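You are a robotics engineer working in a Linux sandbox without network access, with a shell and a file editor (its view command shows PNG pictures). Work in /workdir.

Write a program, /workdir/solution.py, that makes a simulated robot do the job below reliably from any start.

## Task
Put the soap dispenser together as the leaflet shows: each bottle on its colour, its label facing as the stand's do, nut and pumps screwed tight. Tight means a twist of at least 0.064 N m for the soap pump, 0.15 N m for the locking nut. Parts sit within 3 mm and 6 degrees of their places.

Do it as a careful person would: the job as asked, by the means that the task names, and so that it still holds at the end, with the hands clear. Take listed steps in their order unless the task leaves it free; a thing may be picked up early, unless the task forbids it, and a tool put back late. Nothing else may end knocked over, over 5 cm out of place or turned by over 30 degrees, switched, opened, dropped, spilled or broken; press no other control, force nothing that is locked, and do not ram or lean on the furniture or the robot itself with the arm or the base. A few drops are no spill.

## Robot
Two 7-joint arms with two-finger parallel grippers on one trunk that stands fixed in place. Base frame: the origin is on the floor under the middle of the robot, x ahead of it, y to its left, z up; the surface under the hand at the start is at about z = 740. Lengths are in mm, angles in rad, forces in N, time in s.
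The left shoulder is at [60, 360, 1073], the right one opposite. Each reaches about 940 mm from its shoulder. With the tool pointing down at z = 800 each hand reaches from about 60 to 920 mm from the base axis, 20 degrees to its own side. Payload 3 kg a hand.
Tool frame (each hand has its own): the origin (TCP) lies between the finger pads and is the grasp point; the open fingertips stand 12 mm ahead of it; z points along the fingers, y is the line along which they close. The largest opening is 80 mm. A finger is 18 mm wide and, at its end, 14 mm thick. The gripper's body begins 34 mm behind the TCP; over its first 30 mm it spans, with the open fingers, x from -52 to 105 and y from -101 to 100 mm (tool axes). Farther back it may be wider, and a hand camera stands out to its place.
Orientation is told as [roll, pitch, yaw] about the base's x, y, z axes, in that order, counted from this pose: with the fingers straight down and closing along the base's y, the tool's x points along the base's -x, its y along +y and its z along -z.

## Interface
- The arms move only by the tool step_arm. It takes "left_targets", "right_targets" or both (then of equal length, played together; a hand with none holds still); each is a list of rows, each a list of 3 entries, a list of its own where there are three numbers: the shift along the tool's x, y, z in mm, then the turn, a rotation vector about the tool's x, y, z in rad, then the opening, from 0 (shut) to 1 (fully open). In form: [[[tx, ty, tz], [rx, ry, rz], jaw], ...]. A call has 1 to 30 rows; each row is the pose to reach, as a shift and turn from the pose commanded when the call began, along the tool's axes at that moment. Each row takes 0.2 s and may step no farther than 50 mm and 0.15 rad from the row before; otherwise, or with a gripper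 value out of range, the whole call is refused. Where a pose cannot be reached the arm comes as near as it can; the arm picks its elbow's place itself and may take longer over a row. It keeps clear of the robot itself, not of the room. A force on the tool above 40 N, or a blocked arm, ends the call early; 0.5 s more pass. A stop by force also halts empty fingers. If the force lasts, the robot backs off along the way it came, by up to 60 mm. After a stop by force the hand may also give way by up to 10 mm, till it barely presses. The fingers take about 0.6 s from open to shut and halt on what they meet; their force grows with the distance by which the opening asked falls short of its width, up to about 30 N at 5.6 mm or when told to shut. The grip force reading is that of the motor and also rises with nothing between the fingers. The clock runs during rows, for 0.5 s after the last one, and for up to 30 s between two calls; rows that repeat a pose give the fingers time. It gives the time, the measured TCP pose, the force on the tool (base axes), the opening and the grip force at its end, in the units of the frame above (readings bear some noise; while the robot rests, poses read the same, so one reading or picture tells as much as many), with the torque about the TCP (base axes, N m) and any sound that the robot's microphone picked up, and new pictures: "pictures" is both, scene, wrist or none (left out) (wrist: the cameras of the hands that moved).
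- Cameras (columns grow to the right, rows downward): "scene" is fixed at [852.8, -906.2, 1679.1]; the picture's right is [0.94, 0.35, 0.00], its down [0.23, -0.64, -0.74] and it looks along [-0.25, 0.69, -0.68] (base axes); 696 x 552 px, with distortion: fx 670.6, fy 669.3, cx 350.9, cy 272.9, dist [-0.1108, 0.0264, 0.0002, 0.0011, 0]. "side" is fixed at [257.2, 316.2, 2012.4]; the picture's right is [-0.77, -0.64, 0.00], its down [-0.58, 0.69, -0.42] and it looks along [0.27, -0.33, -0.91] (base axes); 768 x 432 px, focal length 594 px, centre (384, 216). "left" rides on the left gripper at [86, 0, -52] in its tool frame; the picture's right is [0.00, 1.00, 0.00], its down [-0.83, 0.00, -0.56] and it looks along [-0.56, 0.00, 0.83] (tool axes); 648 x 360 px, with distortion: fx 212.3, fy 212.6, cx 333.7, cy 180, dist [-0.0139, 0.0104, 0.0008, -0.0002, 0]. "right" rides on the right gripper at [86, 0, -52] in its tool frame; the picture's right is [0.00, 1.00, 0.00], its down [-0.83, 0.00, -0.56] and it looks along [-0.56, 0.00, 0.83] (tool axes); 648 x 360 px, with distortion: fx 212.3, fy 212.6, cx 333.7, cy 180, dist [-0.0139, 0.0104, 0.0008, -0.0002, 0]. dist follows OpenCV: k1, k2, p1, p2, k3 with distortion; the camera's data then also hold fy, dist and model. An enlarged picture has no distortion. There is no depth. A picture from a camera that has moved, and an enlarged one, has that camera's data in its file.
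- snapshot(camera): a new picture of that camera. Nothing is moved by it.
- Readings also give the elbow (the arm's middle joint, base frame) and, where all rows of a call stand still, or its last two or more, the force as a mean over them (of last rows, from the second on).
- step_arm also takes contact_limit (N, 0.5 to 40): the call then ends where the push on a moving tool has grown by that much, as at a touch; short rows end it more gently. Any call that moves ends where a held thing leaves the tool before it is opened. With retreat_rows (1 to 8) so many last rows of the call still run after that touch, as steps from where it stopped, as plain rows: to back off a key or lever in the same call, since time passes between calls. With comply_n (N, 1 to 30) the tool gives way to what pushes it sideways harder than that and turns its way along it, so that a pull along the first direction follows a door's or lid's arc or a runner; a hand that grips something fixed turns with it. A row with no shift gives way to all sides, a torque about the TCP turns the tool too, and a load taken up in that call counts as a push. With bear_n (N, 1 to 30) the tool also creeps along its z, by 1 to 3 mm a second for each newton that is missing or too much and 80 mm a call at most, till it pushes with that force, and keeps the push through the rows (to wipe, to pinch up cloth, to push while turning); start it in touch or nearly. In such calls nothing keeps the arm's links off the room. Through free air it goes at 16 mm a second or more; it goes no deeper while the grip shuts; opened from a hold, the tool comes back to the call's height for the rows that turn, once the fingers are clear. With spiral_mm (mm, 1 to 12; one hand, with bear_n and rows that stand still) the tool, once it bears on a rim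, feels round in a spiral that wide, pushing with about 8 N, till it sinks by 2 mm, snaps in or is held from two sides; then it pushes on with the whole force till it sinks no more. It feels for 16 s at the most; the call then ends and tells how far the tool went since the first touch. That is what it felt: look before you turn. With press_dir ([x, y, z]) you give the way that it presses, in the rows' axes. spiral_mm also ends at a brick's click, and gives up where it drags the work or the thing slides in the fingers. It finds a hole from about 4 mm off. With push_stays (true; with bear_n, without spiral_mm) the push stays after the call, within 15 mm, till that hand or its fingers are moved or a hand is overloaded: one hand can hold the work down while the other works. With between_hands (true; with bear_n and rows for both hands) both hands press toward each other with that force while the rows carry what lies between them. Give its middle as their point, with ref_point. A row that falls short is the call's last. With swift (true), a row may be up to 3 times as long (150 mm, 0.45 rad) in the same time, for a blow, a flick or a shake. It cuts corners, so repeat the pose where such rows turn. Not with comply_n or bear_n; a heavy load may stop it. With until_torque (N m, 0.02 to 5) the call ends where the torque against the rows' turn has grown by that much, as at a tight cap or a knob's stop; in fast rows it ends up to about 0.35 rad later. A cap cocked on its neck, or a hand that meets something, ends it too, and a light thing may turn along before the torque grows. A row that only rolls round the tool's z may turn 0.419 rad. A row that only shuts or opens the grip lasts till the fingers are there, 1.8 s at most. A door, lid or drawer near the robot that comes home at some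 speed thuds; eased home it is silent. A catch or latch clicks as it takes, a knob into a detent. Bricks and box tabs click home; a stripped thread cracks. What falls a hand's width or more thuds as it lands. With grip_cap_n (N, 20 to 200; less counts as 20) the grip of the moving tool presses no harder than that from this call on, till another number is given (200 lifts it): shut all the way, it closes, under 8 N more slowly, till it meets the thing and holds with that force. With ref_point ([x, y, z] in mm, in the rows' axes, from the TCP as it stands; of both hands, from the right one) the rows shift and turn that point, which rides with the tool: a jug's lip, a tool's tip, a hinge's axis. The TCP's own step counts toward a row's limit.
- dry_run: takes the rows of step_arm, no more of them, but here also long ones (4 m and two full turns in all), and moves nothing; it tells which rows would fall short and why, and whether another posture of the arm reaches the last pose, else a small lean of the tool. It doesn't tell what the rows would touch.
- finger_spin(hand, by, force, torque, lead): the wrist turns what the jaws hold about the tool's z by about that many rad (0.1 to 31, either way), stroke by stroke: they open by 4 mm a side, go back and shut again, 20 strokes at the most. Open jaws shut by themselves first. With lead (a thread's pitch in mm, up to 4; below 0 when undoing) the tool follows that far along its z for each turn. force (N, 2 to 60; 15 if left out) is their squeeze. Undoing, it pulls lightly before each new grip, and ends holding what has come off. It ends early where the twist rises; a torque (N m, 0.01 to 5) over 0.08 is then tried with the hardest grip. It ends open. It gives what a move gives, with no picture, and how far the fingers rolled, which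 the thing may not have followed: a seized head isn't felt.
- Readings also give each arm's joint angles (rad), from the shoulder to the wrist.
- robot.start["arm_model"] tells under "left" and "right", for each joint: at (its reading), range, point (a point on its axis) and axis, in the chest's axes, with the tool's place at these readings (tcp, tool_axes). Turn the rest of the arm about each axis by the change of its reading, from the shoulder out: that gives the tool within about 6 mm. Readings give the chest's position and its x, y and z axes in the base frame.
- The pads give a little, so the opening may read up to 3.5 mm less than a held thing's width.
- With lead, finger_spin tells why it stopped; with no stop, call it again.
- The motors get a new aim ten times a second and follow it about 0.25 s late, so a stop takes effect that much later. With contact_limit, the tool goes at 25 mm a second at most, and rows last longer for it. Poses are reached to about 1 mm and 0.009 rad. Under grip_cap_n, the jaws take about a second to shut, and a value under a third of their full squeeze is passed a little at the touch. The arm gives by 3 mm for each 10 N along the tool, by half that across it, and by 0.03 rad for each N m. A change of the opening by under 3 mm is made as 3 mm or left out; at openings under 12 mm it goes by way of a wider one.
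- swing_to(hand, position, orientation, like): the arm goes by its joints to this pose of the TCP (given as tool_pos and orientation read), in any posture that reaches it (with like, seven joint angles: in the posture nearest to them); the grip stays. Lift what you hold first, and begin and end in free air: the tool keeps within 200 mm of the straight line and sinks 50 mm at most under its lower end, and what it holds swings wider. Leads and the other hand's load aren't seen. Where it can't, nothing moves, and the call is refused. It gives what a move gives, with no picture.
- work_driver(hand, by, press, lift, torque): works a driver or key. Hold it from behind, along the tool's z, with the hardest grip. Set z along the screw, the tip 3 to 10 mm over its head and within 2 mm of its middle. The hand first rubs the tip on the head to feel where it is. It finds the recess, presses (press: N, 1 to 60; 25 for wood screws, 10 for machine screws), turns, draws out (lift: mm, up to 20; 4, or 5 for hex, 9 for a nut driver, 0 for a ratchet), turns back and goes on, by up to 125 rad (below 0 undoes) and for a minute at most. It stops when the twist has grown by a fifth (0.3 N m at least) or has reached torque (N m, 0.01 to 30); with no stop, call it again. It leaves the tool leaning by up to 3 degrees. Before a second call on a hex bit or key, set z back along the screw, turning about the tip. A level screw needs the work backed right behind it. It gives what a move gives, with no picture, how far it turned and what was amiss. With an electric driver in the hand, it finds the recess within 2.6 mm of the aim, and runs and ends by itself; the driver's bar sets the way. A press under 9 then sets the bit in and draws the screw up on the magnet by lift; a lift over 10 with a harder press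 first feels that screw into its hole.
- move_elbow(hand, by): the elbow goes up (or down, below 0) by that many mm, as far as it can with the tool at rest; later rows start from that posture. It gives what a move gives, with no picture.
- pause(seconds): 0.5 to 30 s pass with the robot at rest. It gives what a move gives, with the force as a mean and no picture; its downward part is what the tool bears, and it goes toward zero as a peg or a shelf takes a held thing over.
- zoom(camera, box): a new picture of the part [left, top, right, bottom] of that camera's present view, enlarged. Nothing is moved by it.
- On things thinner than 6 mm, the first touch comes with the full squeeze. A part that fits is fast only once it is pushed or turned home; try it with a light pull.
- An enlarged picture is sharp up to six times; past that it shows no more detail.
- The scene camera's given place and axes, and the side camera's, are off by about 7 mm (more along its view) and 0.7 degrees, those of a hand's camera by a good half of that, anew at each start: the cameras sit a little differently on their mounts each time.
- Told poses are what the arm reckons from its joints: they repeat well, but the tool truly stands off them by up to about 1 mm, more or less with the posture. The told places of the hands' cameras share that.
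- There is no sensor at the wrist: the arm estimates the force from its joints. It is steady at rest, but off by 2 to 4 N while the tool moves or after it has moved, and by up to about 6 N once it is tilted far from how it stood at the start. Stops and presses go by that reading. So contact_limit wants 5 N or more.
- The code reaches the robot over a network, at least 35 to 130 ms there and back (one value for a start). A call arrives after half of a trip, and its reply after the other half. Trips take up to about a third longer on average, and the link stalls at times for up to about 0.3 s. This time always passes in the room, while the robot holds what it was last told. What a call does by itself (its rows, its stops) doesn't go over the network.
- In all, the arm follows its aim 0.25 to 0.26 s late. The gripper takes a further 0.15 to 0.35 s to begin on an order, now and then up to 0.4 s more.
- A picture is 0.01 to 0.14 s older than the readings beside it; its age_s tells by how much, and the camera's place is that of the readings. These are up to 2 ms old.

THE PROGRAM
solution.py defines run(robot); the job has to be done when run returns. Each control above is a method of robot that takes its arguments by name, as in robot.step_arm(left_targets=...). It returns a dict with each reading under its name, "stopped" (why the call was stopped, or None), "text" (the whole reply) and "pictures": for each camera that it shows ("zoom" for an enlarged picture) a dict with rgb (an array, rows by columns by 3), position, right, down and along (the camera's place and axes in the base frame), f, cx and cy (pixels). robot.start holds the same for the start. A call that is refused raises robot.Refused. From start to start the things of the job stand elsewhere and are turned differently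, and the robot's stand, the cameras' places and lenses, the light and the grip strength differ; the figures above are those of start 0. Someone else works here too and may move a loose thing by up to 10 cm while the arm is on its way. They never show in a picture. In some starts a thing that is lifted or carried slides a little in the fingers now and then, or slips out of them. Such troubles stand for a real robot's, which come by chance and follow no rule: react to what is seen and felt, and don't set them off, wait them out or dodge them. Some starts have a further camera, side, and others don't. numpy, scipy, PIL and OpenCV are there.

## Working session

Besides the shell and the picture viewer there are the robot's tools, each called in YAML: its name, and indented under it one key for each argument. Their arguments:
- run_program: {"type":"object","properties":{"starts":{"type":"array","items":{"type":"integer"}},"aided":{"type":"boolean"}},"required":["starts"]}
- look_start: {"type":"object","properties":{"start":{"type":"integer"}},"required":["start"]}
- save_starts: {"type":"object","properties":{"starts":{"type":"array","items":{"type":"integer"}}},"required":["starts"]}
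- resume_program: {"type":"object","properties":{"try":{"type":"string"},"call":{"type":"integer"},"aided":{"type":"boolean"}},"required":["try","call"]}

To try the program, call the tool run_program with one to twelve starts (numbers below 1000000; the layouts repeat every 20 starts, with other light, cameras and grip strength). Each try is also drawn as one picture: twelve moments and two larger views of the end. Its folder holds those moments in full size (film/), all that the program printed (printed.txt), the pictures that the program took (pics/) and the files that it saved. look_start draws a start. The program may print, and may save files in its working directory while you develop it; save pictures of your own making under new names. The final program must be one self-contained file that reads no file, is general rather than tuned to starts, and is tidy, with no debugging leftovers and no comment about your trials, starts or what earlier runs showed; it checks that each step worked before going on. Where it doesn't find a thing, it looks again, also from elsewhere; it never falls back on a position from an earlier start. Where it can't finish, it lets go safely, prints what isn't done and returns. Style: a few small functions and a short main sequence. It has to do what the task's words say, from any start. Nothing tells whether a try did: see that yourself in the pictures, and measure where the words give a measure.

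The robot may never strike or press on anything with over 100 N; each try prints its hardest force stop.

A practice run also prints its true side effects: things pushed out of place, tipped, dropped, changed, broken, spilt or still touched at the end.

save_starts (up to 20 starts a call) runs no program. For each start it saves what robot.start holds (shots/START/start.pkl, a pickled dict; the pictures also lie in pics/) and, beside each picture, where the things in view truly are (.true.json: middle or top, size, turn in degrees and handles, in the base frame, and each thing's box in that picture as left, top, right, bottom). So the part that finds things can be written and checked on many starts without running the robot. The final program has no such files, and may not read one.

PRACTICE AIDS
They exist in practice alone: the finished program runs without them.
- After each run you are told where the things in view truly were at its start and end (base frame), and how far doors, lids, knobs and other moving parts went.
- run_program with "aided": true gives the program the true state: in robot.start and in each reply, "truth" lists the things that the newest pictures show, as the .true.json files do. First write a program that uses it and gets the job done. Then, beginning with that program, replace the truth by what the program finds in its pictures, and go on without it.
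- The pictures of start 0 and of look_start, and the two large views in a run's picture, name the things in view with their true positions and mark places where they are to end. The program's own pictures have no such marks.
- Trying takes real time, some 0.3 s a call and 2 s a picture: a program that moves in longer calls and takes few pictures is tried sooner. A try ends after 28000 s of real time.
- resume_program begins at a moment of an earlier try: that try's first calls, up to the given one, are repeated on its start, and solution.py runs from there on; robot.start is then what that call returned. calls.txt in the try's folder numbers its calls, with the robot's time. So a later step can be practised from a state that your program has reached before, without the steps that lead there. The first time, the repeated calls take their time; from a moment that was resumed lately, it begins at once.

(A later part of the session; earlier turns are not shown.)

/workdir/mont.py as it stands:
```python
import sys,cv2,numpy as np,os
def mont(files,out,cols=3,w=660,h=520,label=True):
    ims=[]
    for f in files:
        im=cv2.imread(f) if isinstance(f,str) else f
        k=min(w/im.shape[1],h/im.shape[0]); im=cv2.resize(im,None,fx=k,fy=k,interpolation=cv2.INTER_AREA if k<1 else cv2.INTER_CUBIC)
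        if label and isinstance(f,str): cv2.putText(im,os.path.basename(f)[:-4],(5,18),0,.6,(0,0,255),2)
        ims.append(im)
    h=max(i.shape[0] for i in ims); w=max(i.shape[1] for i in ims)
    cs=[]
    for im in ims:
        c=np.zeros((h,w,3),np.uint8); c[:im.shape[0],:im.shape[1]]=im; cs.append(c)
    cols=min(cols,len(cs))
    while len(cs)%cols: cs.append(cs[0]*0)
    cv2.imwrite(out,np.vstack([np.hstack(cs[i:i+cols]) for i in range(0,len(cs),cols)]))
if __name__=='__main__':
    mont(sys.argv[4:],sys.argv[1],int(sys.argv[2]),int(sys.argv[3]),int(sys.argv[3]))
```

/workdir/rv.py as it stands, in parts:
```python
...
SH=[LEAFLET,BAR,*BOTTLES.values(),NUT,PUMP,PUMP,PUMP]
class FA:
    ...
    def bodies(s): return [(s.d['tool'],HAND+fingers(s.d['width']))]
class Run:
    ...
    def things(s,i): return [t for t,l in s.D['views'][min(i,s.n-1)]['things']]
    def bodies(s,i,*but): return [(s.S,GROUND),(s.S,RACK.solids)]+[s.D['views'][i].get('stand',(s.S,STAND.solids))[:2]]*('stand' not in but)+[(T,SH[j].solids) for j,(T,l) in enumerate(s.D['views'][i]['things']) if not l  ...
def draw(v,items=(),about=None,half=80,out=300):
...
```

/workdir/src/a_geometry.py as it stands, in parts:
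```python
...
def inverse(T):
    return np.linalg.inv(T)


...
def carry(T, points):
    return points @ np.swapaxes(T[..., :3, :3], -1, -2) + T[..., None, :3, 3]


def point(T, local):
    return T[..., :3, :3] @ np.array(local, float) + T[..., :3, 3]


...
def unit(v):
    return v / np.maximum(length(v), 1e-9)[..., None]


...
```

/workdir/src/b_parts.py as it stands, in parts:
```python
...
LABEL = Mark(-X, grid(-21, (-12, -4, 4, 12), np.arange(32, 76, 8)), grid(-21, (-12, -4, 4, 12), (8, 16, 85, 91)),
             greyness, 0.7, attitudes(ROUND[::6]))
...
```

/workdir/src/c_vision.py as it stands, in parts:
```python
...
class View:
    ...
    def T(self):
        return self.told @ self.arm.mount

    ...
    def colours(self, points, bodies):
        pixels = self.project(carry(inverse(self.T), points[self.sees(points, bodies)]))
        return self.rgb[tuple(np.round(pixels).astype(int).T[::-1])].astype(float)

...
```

```bash
cd /workdir && cat src/h_work.py
```

```text
# ---------------------------------------------------------------- taking and putting

def close_in(bench, arm, part, tool_at, q):
    """Bring the open hand round a part, looking at it on the way; tool_at gives the tool's pose for where the part is.

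    Gives the views, or nothing if they show that there is no room for the hand.
    """
    bench.hover(arm, NEAR @ tool_at(), q)
    views = [arm.look(part.hull)]
    bench.refit(part, views)
    arm.move(NEAR @ tool_at(), 10)
    views.append(arm.look(part.hull))
    bench.refit(part, views)
    tool = tool_at()
    if hand_risk(tool[None], arm.opening, bench.bodies(part))[0] > BLOCKED + 50:
        return bench.rise(arm, 0)
    arm.lower(tool, 5)
    if arm.short_of(tool):
        raise Mishap(f"the hand met something on its way to the {part.name}")
    return views


def take(bench, part, arm, grip):
    """Shut the hand on the part that it stands round, and lift it."""
    held = inverse(grip.holding(inverse(part.T) @ arm.T))
    arm.set_jaws(0)
    if arm.width < 0.8 or abs(arm.width - grip.width) > (4.5 if grip.firm else 12):
        raise Mishap(f"the fingers didn't get hold of the {part.name}")
    arm.load = held, part.shape.solids
    bench.rise(arm, 95 if part.shape is PUMP and part.T[2, 2] > 0.7 else 45, part)


def check_load(bench, part, arm):
    """See whether the part has slid in the fingers, and how it sits there now; tells whether that is clear."""
    shape, tool, held, others = part.shape, arm.T, arm.load[0], bench.bodies(part)
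    part.T = tool @ held
    views = [arm.look(part.hull)]
    step, _ = align(shape, views, lambda step, view: (tool @ pose(step[..., :3], step[..., 3:]) @ held, view.T),
                    (1.5, 0.5, 1.5, 0.01, 0.08, 0.01), (4, 3, 2, 2, 1.4, 1, 0.7, 0.5, 0.4), others)
    slid = pose(step[:3], step[3:]) @ held
    as_held, as_slid = (shown(shape, tool @ T, views, others) for T in (held, slid))
    if as_slid > max(as_held + 0.1, 0.75 * shape.crisp) and length(carry(tool @ slid, shape.hull) - part.hull).max() > 1.5:
        part.T, arm.load = tool @ slid, (slid, shape.solids)
    return max(as_held, as_slid) > 0.75 * shape.crisp


def put(bench, part, arm, goal, q, fitting):
    """Set the held part down at the goal, let go and look at it. A goal on the stand goes with the stand."""
    on_stand = inverse(bench.stand.T) @ goal

    def tool_at_goal():
        if not check_load(bench, part, arm) and fitting or arm.width < 0.8:
            raise Mishap(f"the {part.name} has slipped")
        if fitting:
            bench.refit(bench.stand, [arm.look(bench.stand.hull)])
        return bench.stand.T @ on_stand @ inverse(arm.load[0])

    above = pose(105 * Z) if fitting and part.shape is PUMP else NEAR
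    bench.hover(arm, above @ goal @ inverse(arm.load[0]), q, part)
    arm.move(above @ tool_at_goal(), 12)
    tool = tool_at_goal()
    arm.lower(pose((-2.5 if fitting else -7) * Z) @ tool, 3.5)
    if fitting and arm.T[2, 3] > tool[2, 3] + 3.2:
        tool = tool_at_goal()
        arm.step([(0 * Z, 0 * Z, 0)] * 3, bear_n=8, spiral_mm=4, press_dir=(-arm.T[2, :3]).tolist())
        if arm.T[2, 3] > tool[2, 3] + 3.2:
            bench.stand.lost = True
            raise Mishap(f"the {part.name} doesn't go in")
    part.T, arm.load = arm.T @ arm.load[0], None
    arm.set_jaws(arm.width + 9)
    withdraw(bench, part, arm)


def withdraw(bench, part, arm):
    """Take the open hand away from a part, looking at it on the way."""
    arm.move(arm.aim @ pose(-30 * Z), 10)
    arm.move(pose(20 * Z) @ arm.aim)
    views = [arm.look(part.hull)]
    bench.rise(arm, 0)
    views.append(arm.look(part.hull))
    bench.refit(part, views)
    T, sure = orient(part.shape, part.T, views, bench.bodies(part))
    if sure > 0.6 and part.shape is not NUT:
        part.T = T


def recover(bench, part, arm, origin, q):
    """After a mishap, put back what the hand still holds and leave it empty in free air."""
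    arm.set_jaws(arm.opening)
    if arm.load and arm.width > 0.8:
        try:
            bench.rise(arm, max(0, CLEAR - 20 - carry(arm.T @ arm.load[0], part.shape.hull)[:, 2].min()), part)
            return put(bench, part, arm, origin, q, False)
        except Mishap:
            if arm.load:
                arm.feel(pose(-200 * Z) @ arm.T, 7)
    if arm.load:
        part.T, arm.load = arm.T @ arm.load[0], None
    arm.set_jaws(max(arm.opening, arm.width + 9 * (arm.opening == 0)))
    bench.rise(arm, np.clip(CLEAR - arm.T[2, 3], 0, 45))


def shift(bench, part, goals, fitting):
    """Move a part to the handiest of the goals; tells whether there was a way to try."""
    move = plan_move(part, goals, bench.bodies(part), bench.arms, fitting)
    if move:
        arm, grip, origin = move.arm, move.grip, part.T
        arm.set_jaws(grip.opening, grip_cap_n=200)
        try:
            if close_in(bench, arm, part, lambda: part.T @ grip.taking, move.postures[0]):
                origin = part.T
                take(bench, part, arm, grip)
                put(bench, part, arm, move.goal, move.postures[1], fitting)
        except Mishap:
            part.failures.append(origin @ grip.taking)
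            recover(bench, part, arm, origin, move.postures[0])
            part.lost = True
            raise
    return bool(move)


def set_out(bench, part):
    """Move a part to an open place or, if the hand can't get at it, one of the loose parts near it."""
    for thing in sorted(bench.loose, key=lambda thing: length(thing.middle - part.middle)):
        for tilt in np.radians({PUMP: [90], BAR: [0], NUT: [0, 105, 180]}.get(thing.shape, [0, 90])):
            if length(thing.middle - part.middle) < 220 and shift(
                    bench, thing, resting_places(thing, bench.board, bench.bodies(thing), tilt), False):
                return
    bench.search(part)


def sits_at(part, goals, play=0.0):
    """Whether a part is at one of the goals, or at most by the play below it. A thread leaves no doubt sideways."""
    ends, leeway = (np.array([part.shape.middle]), (8, 8, 3.5)) if part.shape in THREADS else (part.shape.hull, 3.5)
    off = carry(part.T, ends) - carry(goals, ends)
    off[..., 2] -= off[..., 2].clip(-play, 0)
    return not part.lost and part.T[2, 2] > 0.99 and length(off / leeway).mean(1).min() < 1


def bring(bench, part, goals, play=0.0):
    """Make one move that brings a part nearer to one of the goals; tells whether it is there."""
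    if not sits_at(part, bench.seat(part) @ goals, play) and not shift(bench, part, bench.seat(part) @ goals, True):
        set_out(bench, part)
    return sits_at(part, bench.seat(part) @ goals, play)


# ---------------------------------------------------------------- screwing

@dataclass
class Thread:
    turns: int
    stroke: float       # how far the hand goes back for a new grip
    height: float       # of the tool on the part
    width: float
    squeeze: float      # N
    tight: float        # N m, with a margin over what is asked


THREADS = {NUT: Thread(6, 1.5 * np.pi, 15.5, 24, 200, 0.22), PUMP: Thread(2, np.pi, 90, 30, 20, 0.13)}
TRAVEL = 6      # how far a nut or a pump goes down its thread
WRIST = 2.4     # how far the wrist is turned from the middle of its range


def aim_nozzle(arm, angle):
    """Ease a pump off its thread, spin it clockwise and set it back: it ends up pointing the way it is set on."""
    rest = arm.aim[2, 3]
    arm.play(arm.rolling(-0.1, -3) + arm.rolling(-0.4, -3))
    if arm.T[2, 3] > rest + 1.5:
        arm.play(arm.rolling(0, -4))
        arm.play(arm.rolling(wrapped(arm.wound + angle + 0.4) - arm.wound))
    arm.play(arm.rolling(0, arm.aim[2, 3] - rest))


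def check_hold(arm, thread):
    if abs(arm.width - thread.width) > 3:
        raise Mishap("the fingers have lost their hold")


def run_down(arm, thread, lowest):
    """Turn the held part in quick strokes till just short of the thread's end, or till it resists twice running."""
    whole, stops = 2 * np.pi * thread.turns, 0
    left = whole - 0.15
    while left > 0.05 and stops < 2:
        if WRIST - arm.wound < min(left, 0.8):
            arm.regrip(thread.stroke)
        check_hold(arm, thread)
        before, stroke = arm.wound, min(left, WRIST + 0.2 - arm.wound)
        advance = np.clip(arm.aim[2, 3] - lowest, 0, TRAVEL * stroke / whole)
        stops = stops + 1 if arm.step(arm.rolling(stroke, advance), until_torque=0.25) else 0
        left -= arm.wound - before if stops else stroke


def tighten(arm, thread):
    """Twist the held part by small steps till the torque rises, and let go; tells whether the torque let go of was enough."""
    readings = [arm.twist]
    while arm.twist - min(readings[-8:]) < thread.tight + 0.06 and len(readings) < 24:
        if arm.wound > WRIST + (0.3 if len(readings) > 1 else -0.7):
            arm.regrip(np.pi)
        check_hold(arm, thread)
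        arm.play(arm.rolling(0.06))
        readings.append(arm.twist)
    arm.set_jaws(thread.width + 14)
    return readings[-1] - arm.twist > thread.tight


def plan_screwing(bench, part, thread):
    """The best arm to screw a part, its tool's pose in the part's frame, and its posture."""
    holds = pose(thread.height * Z) @ attitudes((0, 40, 140, 180, 220, 320), 180)
    tools, options = part.upright @ holds, []
    for arm in bench.arms:
        cost, q = reaching(arm, tools, hand_risk(tools, thread.width + 14, bench.bodies(part)), bench.bodies())
        cost += 0.3 * arm.chain.wound(q) + length(arm.T[:3, 3] - part.middle) / 300
        options.append((cost.min(), arm, holds[cost.argmin()], q[cost.argmin()]))
    return min(options, key=lambda option: option[0])[1:]


def screw(bench, part):
    """Screw down a nut or a pump that rests on its thread; tells whether it is tight and at its seat."""
    thread, seat = THREADS[part.shape], bench.seat(part)
    arm, hold, q = plan_screwing(bench, part, thread)
    arm.set_jaws(thread.width + 14, grip_cap_n=thread.squeeze)
    try:
        if not (views := close_in(bench, arm, part, lambda: part.upright @ hold, q)):
            return False
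        arm.set_jaws(0)
        if part.shape is PUMP and part.T[2, 3] > seat[2, 3] + TRAVEL / 2:
            bench.turn_right(part, views)
            aim_nozzle(arm, turn_of(inverse(seat) @ part.upright)[2])
        for attempt in range(4):
            if attempt % 2 == 0:
                run_down(arm, thread, seat[2, 3] + thread.height - 1)
            if tighten(arm, thread):
                break
            arm.set_jaws(0)
        else:
            raise Mishap(f"the {part.name} doesn't get tight")
    except Mishap:
        recover(bench, part, arm, part.T, q)
        raise
    part.T = pose((seat[2, 3] - part.T[2, 3]) * Z) @ part.T
    withdraw(bench, part, arm)
    return sits_at(part, seat @ attitudes(ROUND))


# ---------------------------------------------------------------- the job

def make_way(bench, part):
    """Set a part out now if those that are fitted before it would bar the way to it; tells whether it is free."""
    earlier = bench.loose[:bench.loose.index(part)]
    bare = bench.bodies(part, *earlier)
    later = access(part, bare + [(bench.seat(other), other.shape.solids) for other in earlier], bench.arms)
    if later < 12 or later < min(access(part, bare, bench.arms) + 5, BLOCKED):
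        return True
    set_out(bench, part)
    return False


def install(bench, part):
    """Take the next step in fitting a part; tells whether it is done."""
    if part.shape in THREADS:
        return bring(bench, part, pose(TRAVEL * Z) @ attitudes(ROUND), TRAVEL) and screw(bench, part)
    if part.shape is BAR:
        return bring(bench, part, attitudes((0, 180)))
    if bring(bench, part, attitudes(0)):
        if bench.turn_right(part, bench.look_from_front(part)) > 0.3:
            return sits_at(part, bench.seat(part)[None])
        bench.search(part)
    return False


def persist(bench, step, part, tries=14):
    """Repeat a step till it tells that it is done, looking for whatever gets lost on the way."""
    trouble = "it takes too many moves"
    for _ in range(tries):
        try:
            for thing in bench.things:
                if thing.lost:
                    bench.search(thing)
            if step(bench, part):
                return
        except Mishap as mishap:
            trouble = mishap
    raise Mishap(f"at the {part.name}: {trouble}")


def run(robot):
    bench = Bench(robot)
    try:
        bench.take_stock()
        for part in bench.loose[1:]:
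            persist(bench, make_way, part)
        while bench.loose:
            persist(bench, install, bench.loose[0])
            bench.join(bench.loose[0])
        print("The dispenser is assembled.")
    except Mishap as mishap:
        print(f"Stopped {mishap}. Not fitted: {', '.join(part.name for part in bench.loose)}.")
    for arm in bench.arms:
        with suppress(Mishap):
            bench.park(arm)
```

```bash
cd /workdir && cat debug.py lg.sh rv.py sm.py; python3 sm.py 021
```

```text
# ================= development only
import time as _time, traceback as _tb, pickle as _pk, sys as _sys
np.set_printoptions(suppress=True, linewidth=250, precision=1)
_S = dict(t=0, n=0, truth=[], views=[], bench=None)
_F = open('log.txt', 'w')
def _log(*a): print(f"{_S['t']:.0f}", *a, file=_F, flush=True)
def _d(A, B, mid=(0, 0, 0)): return f"d{point(B, mid) - point(A, mid)} r{np.degrees(turn_of(B @ inverse(A)))}"
def _p(T, mid=(0, 0, 0)): return f"{point(T, mid)} tilt{np.degrees(np.arccos(T[2, 2].clip(-1, 1))):.0f} yaw{np.degrees(np.arctan2(T[1, 0], T[0, 0])):.0f}"
def _tr(part):
    key = part.name.split()[0] if 'bottle' in part.name else part.name.split()[-1]
    c = [t for t in _S['truth'] if key in t['name']]
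    if not c or part.T is None: return ''
    t = min(c, key=lambda t: length(part.middle - t['centre']))
    return f"TRUE {t['centre']} y{t['yaw']:.0f} t{t['tilt']:.0f}"
_call = Arm.call
def call(self, control, **k):
    try: r = _call(self, control, **k)
    except Mishap as e: _log('REFUSED', control, str(e)[:300]); raise
    _S['t'] = r.get('time_s', _S['t']); _S['n'] += 1
    if control == 'zoom': _S['truth'] = r.get('truth', [])
    else:
        extra = [l[:200] for l in r['text'].split('\n') if not l.startswith(('left_', 'right_', 'chest', 'time')) and 'joints allow' not in l]
        o = {a: b for a, b in k.items() if a in ('contact_limit', 'until_torque', 'spiral_mm')}
        _log(' .', _S['n'], self.name[0], control[:5], len(k.get(self.name + '_targets', [])), *o, self.T[:3, 3], 'e', self.T[:3, 3] - ((self.aim @ pose(*k[self.name + '_targets'][-1][:2]))[:3, 3] if control == 'step_arm' else k['position']), 'F', self.read('contact_force'), 'Tz', self.read('torque')[2], 'w', self.width, 'g%.0f' % self.read('finger_force'), 'j7 %.1f' % self.joints[6], *extra)
    return r
Arm.call = call
_vi = View.__init__
def vi(self, picture, arm, wide):
    _vi(self, picture, arm, wide); self.n = len(_S['views'])
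    _S['views'].append(dict({k: v for k, v in picture.items() if k != 'rgb'}, hand=arm.name, wide=wide, tool=arm.T, width=arm.width, truth=_S['truth'], call=_S['n'],
                            things=[(t.T, t.lost or t not in _S['bench'].things) for t in _S['all']], stand=(_S['bench'].stand.T, _S['bench'].stand.shape.solids, _S['bench'].stand.shape.edges), load=arm.load and arm.load[0]))
View.__init__ = vi
_mi = Mishap.__init__
def mi(self, *a): _mi(self, *a); _log('MISHAP', *a)
Mishap.__init__ = mi
def _wrap(owner, name, after=None, before=None):
    f = owner[name] if isinstance(owner, dict) else getattr(owner, name)
    def g(*a, **k):
        b = before(*a) if before else None; t = _time.process_time()
        r = f(*a, **k); _S['cpu'] = _time.process_time() - t
        if after: after(r, b, *a)
        return r
    owner.__setitem__(name, g) if isinstance(owner, dict) else setattr(owner, name, g)
_G = globals()
_wrap(Bench, '__init__', lambda r, b, s, robot: _S.update(bench=s, all=s.things[1:]))
_wrap(_G, 'align', lambda r, b, *a: _S.update(share=round(float(r[1]), 2), step=r[0], hist=_S.get('hist', [])[-4:] + [(r[0], round(float(r[1]), 2))]))
_wrap(_G, 'find', lambda r, b, *a: _S.update(score=round(float(r[1]), 2)))
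_wrap(_G, 'calibrate', lambda r, b, T, v, arms, *a: _log('calibrate', _p(r[0]), _d(T, r[0]), round(r[1], 2), [a.mount[:3, 3] for a in arms], len(v)))
_wrap(_G, 'zero_on_pads', lambda r, b, *a: _log('pads', np.round(_S['step'], 2).tolist(), _S['share']))
_wrap(Bench, 'spot', lambda r, b, s, t, *a: _log('spot', t.name, r, _S['score'], t.T is not None and _p(t.T, t.shape.middle), 'cpu %.1f' % _S['cpu']))
_wrap(_G, 'orient', lambda r, b, sh, T, *a: _log('orient', _p(r[0], sh.middle), 'sure %.2f' % r[1]))
_wrap(Bench, 'search', None, lambda s, t: _log('SEARCH', t.name))
_wrap(_G, 'plan_move', lambda m, b, p, g, bo, ar, fit_: _log('plan', p.name, 'fit' if fit_ else 'stage', len(g), 'cpu %.1f' % _S['cpu'], m and f"{m.arm.name} w{m.grip.width:.0f} tilt{np.degrees(np.arccos(-(p.T @ m.grip.taking)[2, 2])):.0f}>{np.degrees(np.arccos(-(m.goal @ m.grip.T)[2, 2].clip(-1,1))):.0f} off{m.grip.off * (1, 1, 1, 57, 57, 57)} cost {m.cost:.1f} to {_p(m.goal, p.shape.middle)}"))
_rf = Bench.refit
def rf(s, p, v):
    T = p.T
    try: _rf(s, p, v)
    finally: _log('refit', _sys._getframe(1).f_code.co_name, p.name, 'v', [x.n for x in v], 'share', _S['share'], _p(p.T, p.shape.middle), _d(T, p.T, p.shape.middle), _tr(p))
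Bench.refit = rf
_wrap(_G, 'check_load', lambda v, b, s, p, a: _log('inhand', p.name, 'v', len(_S['views']) - 1, 'share', _S['hist'][-2][1], _S['share'], _S['hist'][-3][0] * (1, 1, 1, 57, 57, 57), 'kept' if b is a.load else 'UPDATED', _p(p.T, p.shape.middle), _tr(p)), lambda s, p, a: a.load)
_wrap(Bench, 'spot_at_seat', lambda r, b, s, t, *a: _log('atseat', t.name, r, _S['share']))
_wrap(_G, 'tighten', lambda r, b, *a: _log('TIGHTEN', r))
_wrap(_G, 'screw', lambda r, b, s, p: _log('screwed', p.name, r, _tr(p)))
_wrap(_G, 'install', lambda r, b, s, p: (_log('INSTALL', p.name, r), _dump()))
def _dump():
    b = _S['bench']; _pk.dump(dict(views=_S['views'], stand=b.board, mounts={a.name: a.mount for a in b.arms}), open('V.pkl', 'wb'))
_run = run
def run(robot):
    try: _run(robot)
    except Exception: _log(_tb.format_exc()); print(_tb.format_exc()[-500:])
    _dump(); print('t', _S['t'], 'calls', _S['n'], 'mishaps', open('log.txt').read().count('MISHAP'))
#!/bin/bash
# lg.sh run_start t0 t1 [width]
awk -v a=$2 -v b=$3 '$1>=a && $1<=b' /workdir/runs/$1/log.txt | tr -s ' ' | sed 's/; the commanded pose is now the measured one//; s/\[ /[/g; s/ \]/]/g; s/locking //; s/ bottle//' | cut -c1-${4:-170}
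"""replay views of a run"""
import os
os.environ['OPENBLAS_NUM_THREADS']='1'
import time,sys,pickle,glob
from mont import mont
for f in sorted(glob.glob('/workdir/src/[a-h]_*.py')): exec(compile(open(f).read(),f,'exec'))
np.set_printoptions(suppress=True,linewidth=200,precision=2)
SH=[LEAFLET,BAR,*BOTTLES.values(),NUT,PUMP,PUMP,PUMP]
class FA:
    def __init__(s,m,d): s.mount,s.d=m,d
    def bodies(s): return [(s.d['tool'],HAND+fingers(s.d['width']))]
class Run:
    def __init__(s,n):
        s.D=pickle.load(open(f'runs/{n}/V.pkl','rb'));s.F=sorted(glob.glob(f'runs/{n}/pics/*_zoom.png'),key=lambda f:int(os.path.basename(f).split('_')[0]));s.S=s.D['stand'];s.n=len(s.D['views'])
    def __getitem__(s,i):
        d=s.D['views'][i];v=View(dict(d,rgb=cv2.imread(s.F[i])[:,:,::-1].copy()),FA(s.D['mounts'][d['hand']],d),d['wide']);v.d=d;return v
    def things(s,i): return [t for t,l in s.D['views'][min(i,s.n-1)]['things']]
    def bodies(s,i,*but): return [(s.S,GROUND),(s.S,RACK.solids)]+[s.D['views'][i].get('stand',(s.S,STAND.solids))[:2]]*('stand' not in but)+[(T,SH[j].solids) for j,(T,l) in enumerate(s.D['views'][i]['things']) if not l and j not in but]
def draw(v,items=(),about=None,half=80,out=300):
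    k=out/max(v.rgb.shape);a=cv2.resize(v.rgb[:,:,::-1],None,fx=k,fy=k,interpolation=cv2.INTER_AREA);o=np.zeros(2)+(k-1)/2
    if about is not None:
        l=point(inverse(v.T),about);u=v.project(l)
        k=out/(2*half*v.f/l[2]);o=out/2-k*u
        a=cv2.warpAffine(v.rgb[:,:,::-1],np.array([[k,0,o[0]],[0,k,o[1]]]),(out,out),flags=cv2.INTER_CUBIC)
    eye=v.T[:3,3]
    for sh,T in items:
        P=carry(T,sh.contour(point(inverse(T),eye))[0]);ok=first_hit(eye,P-eye,[(t,s.solids) for s,t in items]+list(v.hand))>1
        for p in v.project(carry(inverse(v.T),P[ok])):
            if v.shows(p): cv2.circle(a,tuple(np.round((p*k+o)*8).astype(int)),5,(0,0,255),-1,cv2.LINE_AA,3)
    return a
import sys,re,glob
for d in sorted(glob.glob(f'runs/{sys.argv[1]}*')):
    o=d.split('start')[1]+':'
    for l in open(d+'/log.txt'):
        l=l.replace('locking ','').replace(' bottle','');w=l.split()
        if len(w)<2: continue
        if len(sys.argv)>2 and w[0].isdigit() and int(w[0])>int(sys.argv[2]): break
        if w[1]=='plan' and w[7]!='None': o+=f" {w[0]}{w[2][:2]}{'>' if w[3]=='fit' else '~'}{w[7][0]}{w[8][1:]}"
        if w[1]=='MISHAP':
            m=l.split('MISHAP')[1];k=[b for a,b in(('left the tool','SLIP'),("where it was",'MOVED'),('has slipped','slid'),('met something','MET'),('get hold','NOHOLD'),('go in','NOTIN'),('get tight','NOTTIGHT'),('be seen','UNSEEN')) if a in m]
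            o+=f" !{w[0]}"+(k[0] if k else '('+m.strip()[:70]+')')
        if w[1]=='TIGHTEN': o+=' T' if w[2]=='True' else ' t-'
        if w[1]=='INSTALL' and w[3]=='True': o+='.'
        if 'Traceback' in l: o+=' CRASH'
    print(o)
20: 38ye>l42. 105bl~l42 138bl>l42. 169gr>l42. 485ba>r52. 516nu>r24 t- t- T. 662pu>r30 !665MOVED 679pu~l30 720pu>l30 !747slid 789pu>l30 T. 883pu~r41 918pu>r30 t- T. 1004pu~r41 1034pu>r30 T.
21: 153gr~l42 198ye>l42. 233bl~l42 266bl>l42 314bl>l22 !357NOTIN !374MOVED 414bl~l42 452bl~r42 492bl>r42 544bl>l22 590bl>l22. 648gr~l42 680gr>l42. 716ba>l52. 745nu>l24 t- t- t- t- !936NOTTIGHT T. 988pu>l30 T. 1078pu~r30 1116pu>r30 T. 1196pu~r41 1228pu>r30 T.
23: 42ye>r42. 103bl>r42. 136gr>l42. 172ba>r52. 206nu>r24 T. 325pu>r30 T. 416pu~l30 457pu>l30 T. 547pu~l41 578pu>r30 T.
24: 39ye>l42. 106bl>l42. 138gr>l42. 169ba>r52 !181MOVED 201ba>r52. 234nu>r24 t- t- t- t- !386NOTTIGHT T. 428pu~l30 467pu>l30 t- T. 571pu~r41 608pu>r30 T. 688pu~r41 722pu>r30 T.
25: 97ye>l42. 140bl>l42 !156SLIP 173bl>r42 !215MOVED 237bl>r42 302bl>l22 349bl>l22 396bl>l22 !439NOTIN !457MOVED 499bl>r22 562bl>r22 627bl>r22 691bl>r22 756bl>r22 795bl>r22. 824gr>l42. 863ba>l52. 891nu>r24 T. 1017pu~r30 1047pu>r30 T. 1126pu~r41 !1147SLIP 1170pu>r30 T. 1256pu~r41 1287pu>r30 T.
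28: 36ye>l42. 103bl>l42. 136gr>r42. 178ba>l52. 210nu>r24 227nu~r24 258nu>r24 T. 376pu>r30 T. 452pu~r41 482pu>r30 T. 561pu~r48 !573NOHOLD 586pu~r5 619pu>l30 t- T.
```

```bash
cd /workdir && ./lg.sh 021_start20 140 500 200 | grep -v " \. " | cut -c1-190 | head -70
```

```text
141 refit close_in blue v [68] share 0.52 [373.3 -102.7 790.4] tilt0 yaw-45 d[-0.5 -1. 0.2] r[-0. 0. -0.6] TRUE [373.0, -103.0, 800.0] y-135 t0
143 refit close_in blue v [68, 69] share 0.57 [373.2 -102.6 790.5] tilt0 yaw-45 d[-0.1 0.1 0.1] r[0. -0. -0.] TRUE [373.0, -103.0, 800.0] y-135 t0
153 inhand blue v 70 share 0.6 0.62 [-0.2 0.1 0. 0.1 0.6 0.2] kept [655. -39.9 985.1] tilt0 yaw0 TRUE [655.0, -40.0, 995.0] y-90 t0
153 refit tool_at_goal stand v [71] share 0.71 [654.8 -39.2 761.7] tilt0 yaw0 d[-0.1 1.1 0.1] r[-0. -0. -0.1] TRUE [655.0, -40.0, 813.0] y-90 t0
156 inhand blue v 72 share 0.58 0.63 [-0.9 0.1 0.3 0.1 1.5 0.] kept [655. -38.7 856.7] tilt0 yaw0 TRUE [655.0, -39.0, 866.0] y-90 t0
156 refit tool_at_goal stand v [73] share 0.61 [654.2 -39. 762.] tilt0 yaw-0 d[-0.7 0.2 0.3] r[0. 0. -0.4] TRUE [655.0, -40.0, 813.0] y-90 t0
166 refit withdraw blue v [74, 75] share 0.59 [654.3 -39.4 811.5] tilt0 yaw-1 d[-0.1 -0.2 0.3] r[0. 0.2 -0.6] TRUE [654.0, -39.0, 821.0] y-91 t0
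166 orient [654.3 -39.4 811.5] tilt0 yaw-1 sure 0.00
169 orient [654.3 -39.4 811.5] tilt0 yaw-1 sure 0.69
169 INSTALL blue True
169 plan green fit 1 cpu 0.2 left w42 tilt0>0 off[0. 0. 0. 0. 0. 0.] cost 4.4 to [653.7 -101. 811.4] tilt0 yaw-0
174 refit close_in green v [77] share 0.5 [746.3 110.5 801.7] tilt0 yaw-40 d[0.3 0.4 0.3] r[-0. -0.3 -0.2] TRUE [746.0, 110.0, 811.0] y-130 t0
176 refit close_in green v [77, 78] share 0.52 [746.2 110.5 801.8] tilt0 yaw-40 d[-0.1 0. 0.1] r[0. -0. 0.2] TRUE [746.0, 110.0, 811.0] y-130 t0
186 inhand green v 79 share 0.51 0.55 [-0.4 0.2 -0.1 -0.2 0.6 0.2] kept [653.6 -101. 984.7] tilt0 yaw-1 TRUE [654.0, -102.0, 995.0] y-91 t0
186 refit tool_at_goal stand v [80] share 0.63 [654.5 -38.9 762.] tilt0 yaw0 d[0.3 0.1 0.1] r[-0. -0. 0.7] TRUE [655.0, -40.0, 813.0] y-90 t0
189 inhand green v 81 share 0.5 0.57 [-0.9 -0.2 0.2 -0.2 1.9 0.] kept [654.6 -100.9 856.6] tilt0 yaw0 TRUE [655.0, -102.0, 867.0] y-90 t0
189 refit tool_at_goal stand v [82] share 0.57 [654.3 -38.8 762.1] tilt0 yaw-1 d[-0.1 0.1 0.1] r[0. 0. -1.1] TRUE [655.0, -40.0, 813.0] y-90 t0
199 refit withdraw green v [83, 84] share 0.56 [654.5 -101.4 811.7] tilt0 yaw-1 d[0.4 -0.6 0.2] r[0.2 0.2 -0.2] TRUE [654.0, -102.0, 821.0] y-91 t0
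199 orient [654.5 -101.4 811.7] tilt0 yaw-1 sure 0.00
202 orient [654.5 -101.4 811.7] tilt0 yaw89 sure 0.00
202 SEARCH green
223 spot green True 0.42 [655. -102.2 811.7] tilt0 yaw-0 cpu 2.1
223 orient [655. -102.2 811.7] tilt0 yaw-0 sure 1.04
223 INSTALL green False
231 orient [655. -102.2 811.7] tilt0 yaw90 sure 0.00
231 SEARCH green
244 spot green True 0.42 [655. -102.2 811.4] tilt0 yaw179 cpu 2.6
244 orient [655. -102.2 811.4] tilt0 yaw-1 sure 1.21
244 INSTALL green False
252 orient [655. -102.2 811.4] tilt0 yaw89 sure 0.00
252 SEARCH green
265 spot green True 0.42 [655.1 -102.3 811.5] tilt0 yaw-0 cpu 2.7
265 orient [655.1 -102.3 811.5] tilt0 yaw-0 sure 1.13
265 INSTALL green False
274 orient [655.1 -102.3 811.5] tilt0 yaw90 sure 0.00
274 SEARCH green
286 spot green True 0.42 [655.1 -102.2 811.4] tilt0 yaw-0 cpu 2.4
286 orient [655.1 -102.2 811.4] tilt0 yaw-0 sure 1.25
286 INSTALL green False
295 orient [655.1 -102.2 811.4] tilt0 yaw90 sure 0.00
295 SEARCH green
308 spot green True 0.42 [655. -102.2 811.6] tilt0 yaw-0 cpu 2.3
308 orient [655. -102.2 811.6] tilt0 yaw-0 sure 1.18
308 INSTALL green False
316 orient [655. -102.2 811.6] tilt0 yaw90 sure 0.00
316 SEARCH green
329 spot green True 0.41 [655. -102.3 811.4] tilt0 yaw90 cpu 1.8
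329 orient [655. -102.3 811.4] tilt0 yaw-0 sure 1.06
329 INSTALL green False
337 orient [655. -102.3 811.4] tilt0 yaw90 sure 0.00
337 SEARCH green
350 spot green True 0.42 [655. -102.2 811.7] tilt0 yaw-0 cpu 2.2
350 orient [655. -102.2 811.7] tilt0 yaw-0 sure 1.26
350 INSTALL green False
358 orient [655. -102.2 811.7] tilt0 yaw90 sure 0.00
358 SEARCH green
371 spot green True 0.41 [655. -102.1 811.5] tilt0 yaw180 cpu 2.5
371 orient [655. -102.1 811.5] tilt0 yaw-0 sure 1.11
371 INSTALL green False
380 orient [655. -102.1 811.5] tilt0 yaw90 sure 0.00
380 SEARCH green
392 spot green True 0.41 [655. -102.3 811.4] tilt0 yaw-0 cpu 2.7
392 orient [655. -102.3 811.4] tilt0 yaw-0 sure 0.88
392 INSTALL green False
401 orient [655. -102.3 811.4] tilt0 yaw90 sure 0.00
401 SEARCH green
414 spot green True 0.41 [655.1 -102.2 811.5] tilt0 yaw-0 cpu 2.1
414 orient [655.1 -102.2 811.5] tilt0 yaw-0 sure 0.91
414 INSTALL green False
422 orient [655.1 -102.2 811.5] tilt0 yaw90 sure 0.00
```

```bash
cd /workdir && cat > t23.py <<'E'
from rv import *
R=Run('021_start20')
ims=[]
for i in (76,83,84,85):
    v=R[i];j=4 if i>76 else 3;T=R.things(i+1)[j]
    others=R.bodies(i,j)
    out=[]
    for turned in T@LABEL.turns:
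        sq=unit(point(inverse(turned), v.T[:3, 3]) - LABEL.points.mean(0)) @ LABEL.facing
        a,b=(LABEL.tone(v.colours(carry(turned,p),others)) for p in (LABEL.points,LABEL.around))
        out.append((round(sq,2),len(a),len(b),len(a) and round(np.median(a),2),len(b) and round(np.percentile(b,75),2)))
    print(i,out)
    ims.append(draw(v,[(SH[j],T)],out=330))
cv2.imwrite('t.png',mont(ims,4)) if False else None
h=max(i.shape[0] for i in ims)
cv2.imwrite('t.png',np.hstack([np.pad(i,((0,h-i.shape[0]),(0,4),(0,0))) for i in ims]))
E
python3 t23.py; cat mont.py
```

```text
import sys,cv2,numpy as np,os
def mont(files,out,cols=3,w=660,h=520,label=True):
    ims=[]
    for f in files:
        im=cv2.imread(f) if isinstance(f,str) else f
        k=min(w/im.shape[1],h/im.shape[0]); im=cv2.resize(im,None,fx=k,fy=k,interpolation=cv2.INTER_AREA if k<1 else cv2.INTER_CUBIC)
        if label and isinstance(f,str): cv2.putText(im,os.path.basename(f)[:-4],(5,18),0,.6,(0,0,255),2)
        ims.append(im)
    h=max(i.shape[0] for i in ims); w=max(i.shape[1] for i in ims)
    cs=[]
    for im in ims:
        c=np.zeros((h,w,3),np.uint8); c[:im.shape[0],:im.shape[1]]=im; cs.append(c)
    cols=min(cols,len(cs))
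    while len(cs)%cols: cs.append(cs[0]*0)
    cv2.imwrite(out,np.vstack([np.hstack(cs[i:i+cols]) for i in range(0,len(cs),cols)]))
if __name__=='__main__':
    mont(sys.argv[4:],sys.argv[1],int(sys.argv[2]),int(sys.argv[3]),int(sys.argv[3]))Traceback (most recent call last):
  File "/workdir/t23.py", line 5, in <module>
    v=R[i];j=4 if i>76 else 3;T=R.things(i+1)[j]
      ~^^^
  File "/workdir/rv.py", line 16, in __getitem__
    d=s.D['views'][i];v=View(dict(d,rgb=cv2.imread(s.F[i])[:,:,::-1].copy()),FA(s.D['mounts'][d['hand']],d),d['wide']);v.d=d;return v
                        ~~~~^^^^^^^^^^^^^^^^^^^^^^^^^^^^^^^^^^^^^^^^^^^^^^^^^^^^^^^^^^^^^^^^^^^^^^^^^^^^^^^^^^^^^^^^^^
  File "/workdir/src/c_vision.py", line 30, in __init__
    self.told, self.tool = told_pose(picture), arm.T
                                               ^^^^^
AttributeError: 'FA' object has no attribute 'T'
```

View /workdir/t.png

```text
The path /workdir/t.png does not exist. Please provide a valid path.
```

```bash
cd /workdir && sed -i 's/def __init__(s,m,d): s.mount,s.d=m,d/def __init__(s,m,d): s.mount,s.d,s.T=m,d,d["tool"]/' rv.py && python3 t23.py
```

```text
76 [(np.float64(0.66), 24, 8, np.float64(1.59), np.float64(0.4)), (np.float64(-0.06), 24, 16, np.float64(0.31), np.float64(0.55)), (np.float64(-0.73), 24, 16, np.float64(0.36), np.float64(1.63)), (np.float64(-0.09), 24, 16, np.float64(0.37), np.float64(0.75))]
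83 [(np.float64(-0.12), 23, 12, np.float64(0.47), np.float64(0.69)), (np.float64(-0.61), 24, 16, np.float64(0.31), np.float64(0.39)), (np.float64(-0.13), 23, 12, np.float64(0.47), np.float64(0.6)), (np.float64(0.43), 10, 8, np.float64(0.45), np.float64(0.4))]
84 [(np.float64(-0.09), 24, 16, np.float64(0.42), np.float64(0.56)), (np.float64(-0.51), 24, 16, np.float64(0.27), np.float64(0.44)), (np.float64(-0.11), 24, 16, np.float64(0.56), np.float64(0.48)), (np.float64(0.35), 24, 8, np.float64(0.53), np.float64(0.46))]
85 [(np.float64(-0.06), 24, 16, np.float64(0.42), np.float64(0.47)), (np.float64(-0.73), 24, 16, np.float64(0.48), np.float64(1.62)), (np.float64(-0.09), 24, 16, np.float64(0.48), np.float64(0.71)), (np.float64(0.66), 24, 12, np.float64(1.61), np.float64(1.68))]
```

View /workdir/t.png

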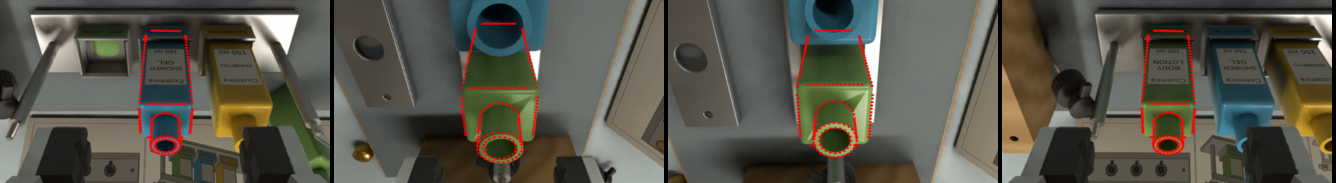

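```bash
cd /workdir && ./lg.sh 021_start21 0 380 200 | grep -v " \. " | cut -c1-175 | grep -v "refit tool_at"
```

```text
38 calibrate [655.3 110.2 750.6] tilt0 yaw-0 d[3.3 -3.4 0.] r[-0. 0. 0.6] 0.77 [array([-0.7, -2.2, 1.8]), array([-1.8, -1.4, -0.9])] 10
38 pads [-0.13, 1.03, -0.32] 0.39
38 pads [0.1, -0.07, -0.44] 0.38
38 calibrate [655.3 110.1 750.6] tilt0 yaw-0 d[0. -0.1 0.] r[-0. 0. 0.] 0.77 [array([-0.8, -1. , 1.4]), array([-1.6, -1.5, -1.3])] 10
38 spot leaflet True 0.37 [804.6 110. 755.9] tilt30 yaw0 cpu 3.0
38 spot bar True 0.55 [548. 110.3 766.4] tilt0 yaw-0 cpu 5.0
38 spot yellow True 0.54 [754.4 143.1 801.7] tilt0 yaw38 cpu 1.9
38 spot blue True 0.47 [698.5 471.8 762.2] tilt91 yaw-149 cpu 2.2
38 spot green False 0.07 False cpu 2.0
38 spot nut True 0.58 [481.7 -171.6 758.7] tilt3 yaw-32 cpu 3.8
38 spot pump True 0.56 [417.8 -67.9 755.3] tilt90 yaw35 cpu 2.6
38 spot pump True 0.3 [755.8 -160.7 766.] tilt87 yaw-180 cpu 2.6
38 spot pump True 0.44 [594.4 -166.2 766.6] tilt90 yaw59 cpu 2.5
38 orient [754.4 143.1 801.7] tilt0 yaw128 sure 0.00
38 orient [698.5 471.8 762.2] tilt91 yaw-168 sure 0.00
38 orient [548. 110.3 766.4] tilt0 yaw-0 sure 1.00
38 orient [481.7 -171.6 758.7] tilt3 yaw-32 sure 0.96
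38 orient [417.8 -67.9 755.3] tilt90 yaw35 sure 1.00
38 orient [755.8 -160.7 766.] tilt87 yaw20 sure 1.00
38 orient [594.4 -166.2 766.6] tilt90 yaw61 sure 1.00
38 SEARCH yellow
95 spot yellow True 0.47 [754.6 142.6 802.1] tilt0 yaw-143 cpu 2.0
95 orient [754.6 142.6 802.1] tilt0 yaw-143 sure 0.49
95 SEARCH blue
116 spot blue True 0.44 [698.2 471.7 762.] tilt91 yaw-101 cpu 1.5
116 orient [698.2 471.7 762.] tilt91 yaw79 sure 0.66
116 SEARCH green
153 spot green True 0.14 [863.2 347. 764.4] tilt88 yaw-76 cpu 2.8
153 orient [863.2 347. 764.4] tilt88 yaw-76 sure 0.75
153 plan green stage 48 cpu 1.6 None
153 plan green stage 40 cpu 1.6 left w42 tilt8>15 off[4.9 2.8 0.8 -2.4 -4.9 6.8] cost 23.0 to [495.9 510.3 761.8] tilt90 yaw164
171 refit close_in green v [115] share 0.6 [862.9 347.5 765.] tilt88 yaw-75 d[-0.2 0.4 0.6] r[0.9 0.1 -0.8] TRUE [875.0, 344.0, 763.0] y-107 t89
174 refit close_in green v [115, 116] share 0.56 [862.9 347.4 765.2] tilt88 yaw-76 d[-0.1 -0. 0.2] r[0. 0. 0.1] TRUE [875.0, 344.0, 763.0] y-107 t89
186 inhand green v 117 share 0.36 0.49 [-1.1 0.4 0.2 0.8 -4.8 -0.6] UPDATED [496.6 509.3 961.] tilt85 yaw-149 TRUE [497.0, 497.0, 954.0] y170 t91
189 inhand green v 118 share 0.47 0.53 [-0.2 -0.4 -0.3 0.6 -0.1 -0.7] kept [495.9 510. 807.5] tilt90 yaw169 TRUE [496.0, 498.0, 800.0] y169 t96
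198 refit withdraw green v [119, 120] share 0.57 [498.1 509.4 763.2] tilt91 yaw82 d[2. -1.3 -0.6] r[0.4 -3.6 3.2] TRUE [495.0, 498.0, 761.0] y168 t90
198 orient [498.1 509.4 763.2] tilt91 yaw82 sure 0.84
198 plan yellow fit 1 cpu 0.2 left w42 tilt0>0 off[0. 0. 0. 0. 0. 0.] cost 4.8 to [655.4 172.1 811.] tilt0 yaw-0
203 refit close_in yellow v [121] share 0.68 [754.2 143. 802.4] tilt0 yaw-143 d[-0.5 0.4 0.3] r[0. 0.2 0.1] TRUE [754.0, 143.0, 811.0] y128 t0
206 refit close_in yellow v [121, 122] share 0.67 [754. 143. 802.4] tilt0 yaw-143 d[-0.2 -0. 0.1] r[0. 0. -0.2] TRUE [754.0, 143.0, 811.0] y128 t0
218 inhand yellow v 123 share 0.64 0.68 [-0.7 -0.3 0.6 0. 0.4 -0.1] kept [655. 172.3 985.1] tilt0 yaw-0 TRUE [655.0, 173.0, 994.0] y-90 t0
221 inhand yellow v 125 share 0.64 0.71 [-0.5 -0.3 0.7 0. 0.4 -0.2] kept [655.7 171.9 856.] tilt0 yaw-0 TRUE [656.0, 173.0, 865.0] y-90 t0
230 refit withdraw yellow v [127, 128] share 0.66 [655.1 172. 812.3] tilt0 yaw-0 d[-0.2 0.6 -0.2] r[-0.1 -0. 0.4] TRUE [655.0, 172.0, 821.0] y-90 t0
230 orient [655.1 172. 812.3] tilt0 yaw-0 sure 0.00
233 orient [655.1 172. 812.3] tilt0 yaw-0 sure 0.69
233 INSTALL yellow True
233 plan blue fit 1 cpu 0.2 None
233 plan blue stage 48 cpu 0.4 left w42 tilt26>65 off[0. 0. 0. 0. 0. 0.] cost 7.6 to [635.9 510.1 790.] tilt0 yaw-77
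238 refit close_in blue v [130] share 0.58 [698.2 472.4 763.3] tilt89 yaw-73 d[0. 0.7 1.2] r[2.4 0.2 0.2] TRUE [696.0, 482.0, 761.0] y-168 t90
242 refit close_in blue v [130, 131] share 0.64 [698.1 472.4 762.2] tilt90 yaw71 d[-0.1 -0. -1.] r[-1.7 -0.3 0.1] TRUE [696.0, 482.0, 761.0] y-168 t90
253 inhand blue v 132 share 0.38 0.67 [-1.7 0.1 -1.9 0.3 -1.9 0.4] UPDATED [636.3 506.7 984.] tilt2 yaw-77 TRUE [635.0, 510.0, 994.0] y-167 t1
256 inhand blue v 133 share 0.62 0.69 [0.2 -0.3 1. 0.1 1.2 0.1] kept [636.2 510.5 834.9] tilt0 yaw-77 TRUE [635.0, 514.0, 845.0] y-167 t2
266 refit withdraw blue v [134, 135] share 0.63 [635.1 513.9 790.8] tilt0 yaw-77 d[-1. 3.9 0.1] r[0.1 0.1 -0.2] TRUE [635.0, 515.0, 800.0] y-167 t0
266 orient [635.1 513.9 790.8] tilt0 yaw-77 sure 0.00
266 INSTALL blue False
266 plan blue fit 1 cpu 0.4 left w42 tilt0>0 off[0. 0. 0. 0. 0. 0.] cost 4.3 to [655.1 109.7 811.] tilt0 yaw-0
272 refit close_in blue v [136] share 0.59 [635.6 515.1 791.1] tilt0 yaw-77 d[0.4 1.3 0.3] r[0. -0. 0.4] TRUE [635.0, 515.0, 800.0] y-167 t0
274 refit close_in blue v [136, 137] share 0.59 [635.7 515.1 791.3] tilt0 yaw-77 d[0.1 0. 0.2] r[0. -0. 0.] TRUE [635.0, 515.0, 800.0] y-167 t0
286 inhand blue v 138 share 0.62 0.66 [-0.5 0.2 0.2 -0.4 0.7 0.2] kept [655. 108.9 984.8] tilt0 yaw-0 TRUE [655.0, 109.0, 994.0] y-91 t0
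289 inhand blue v 140 share 0.54 0.67 [-0.5 -0.1 -0.1 -0.4 1.7 0.1] UPDATED [655.4 111.2 856.8] tilt2 yaw-0 TRUE [655.0, 110.0, 866.0] y-90 t0
298 refit withdraw blue v [142, 143] share 0.64 [655.1 109.4 812.3] tilt0 yaw-0 d[-0.4 -0.6 -0.] r[-0.1 -0. -0.2] TRUE [655.0, 109.0, 821.0] y-90 t0
298 orient [655.1 109.4 812.3] tilt0 yaw-0 sure 0.00
302 orient [655.1 109.4 812.3] tilt0 yaw90 sure 0.00
302 SEARCH blue
314 spot blue True 0.43 [655.5 109.5 811.9] tilt0 yaw-90 cpu 2.3
314 orient [655.5 109.5 811.9] tilt0 yaw-90 sure 0.38
314 INSTALL blue False
314 plan blue fit 1 cpu 0.4 left w22 tilt0>0 off[0. 0. 0. 0. 0. 0.] cost 8.5 to [654.7 110.4 811.8] tilt0 yaw-0
321 refit close_in blue v [155] share 0.61 [654.9 109.5 811.9] tilt0 yaw-91 d[-0.6 0. 0.1] r[-0.1 0.2 -1.3] TRUE [655.0, 109.0, 821.0] y-90 t0
322 refit close_in blue v [155, 156] share 0.56 [655.2 109.6 812.3] tilt0 yaw-92 d[0.3 0.1 0.3] r[0. -0. -0.5] TRUE [655.0, 109.0, 821.0] y-90 t0
332 inhand blue v 157 share 0.58 0.66 [-0.6 -0.1 0.1 0.2 1.3 0.8] kept [655.1 109.8 984.9] tilt0 yaw-0 TRUE [655.0, 110.0, 994.0] y1 t0
336 inhand blue v 159 share 0.55 0.66 [-0.9 -0.1 0.1 0.5 4. -0.] UPDATED [653.9 113.7 857.1] tilt4 yaw-0 TRUE [655.0, 110.0, 866.0] y1 t0
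339 inhand blue v 161 share 0.62 0.64 [-0.2 -0. -0.5 0.6 0.6 -0.4] kept [655.3 111.1 832.9] tilt0 yaw0 TRUE [656.0, 108.0, 843.0] y0 t4
357 MISHAP the blue doesn't go in
364 inhand blue v 163 share 0.27 0.49 [0.2 0.1 -2.6 0. -4.5 1.] UPDATED [650.4 108.8 988.] tilt5 yaw-92 TRUE [650.0, 109.0, 997.0] y-97 t7
367 inhand blue v 164 share 0.47 0.57 [-0.4 -0.1 0.8 0.3 -1.1 1.] kept [654.8 109.7 857.9] tilt0 yaw-92 TRUE [654.0, 110.0, 867.0] y-96 t2
374 MISHAP the blue isn't where it was
374 refit withdraw blue v [165, 166] share 0.26 [655.4 109.4 833.1] tilt0 yaw-92 d[0. 0. 0.] r[0. 0. -0.] TRUE [709.0, 112.0, 791.0] y-91 t121
376 SEARCH stand
```

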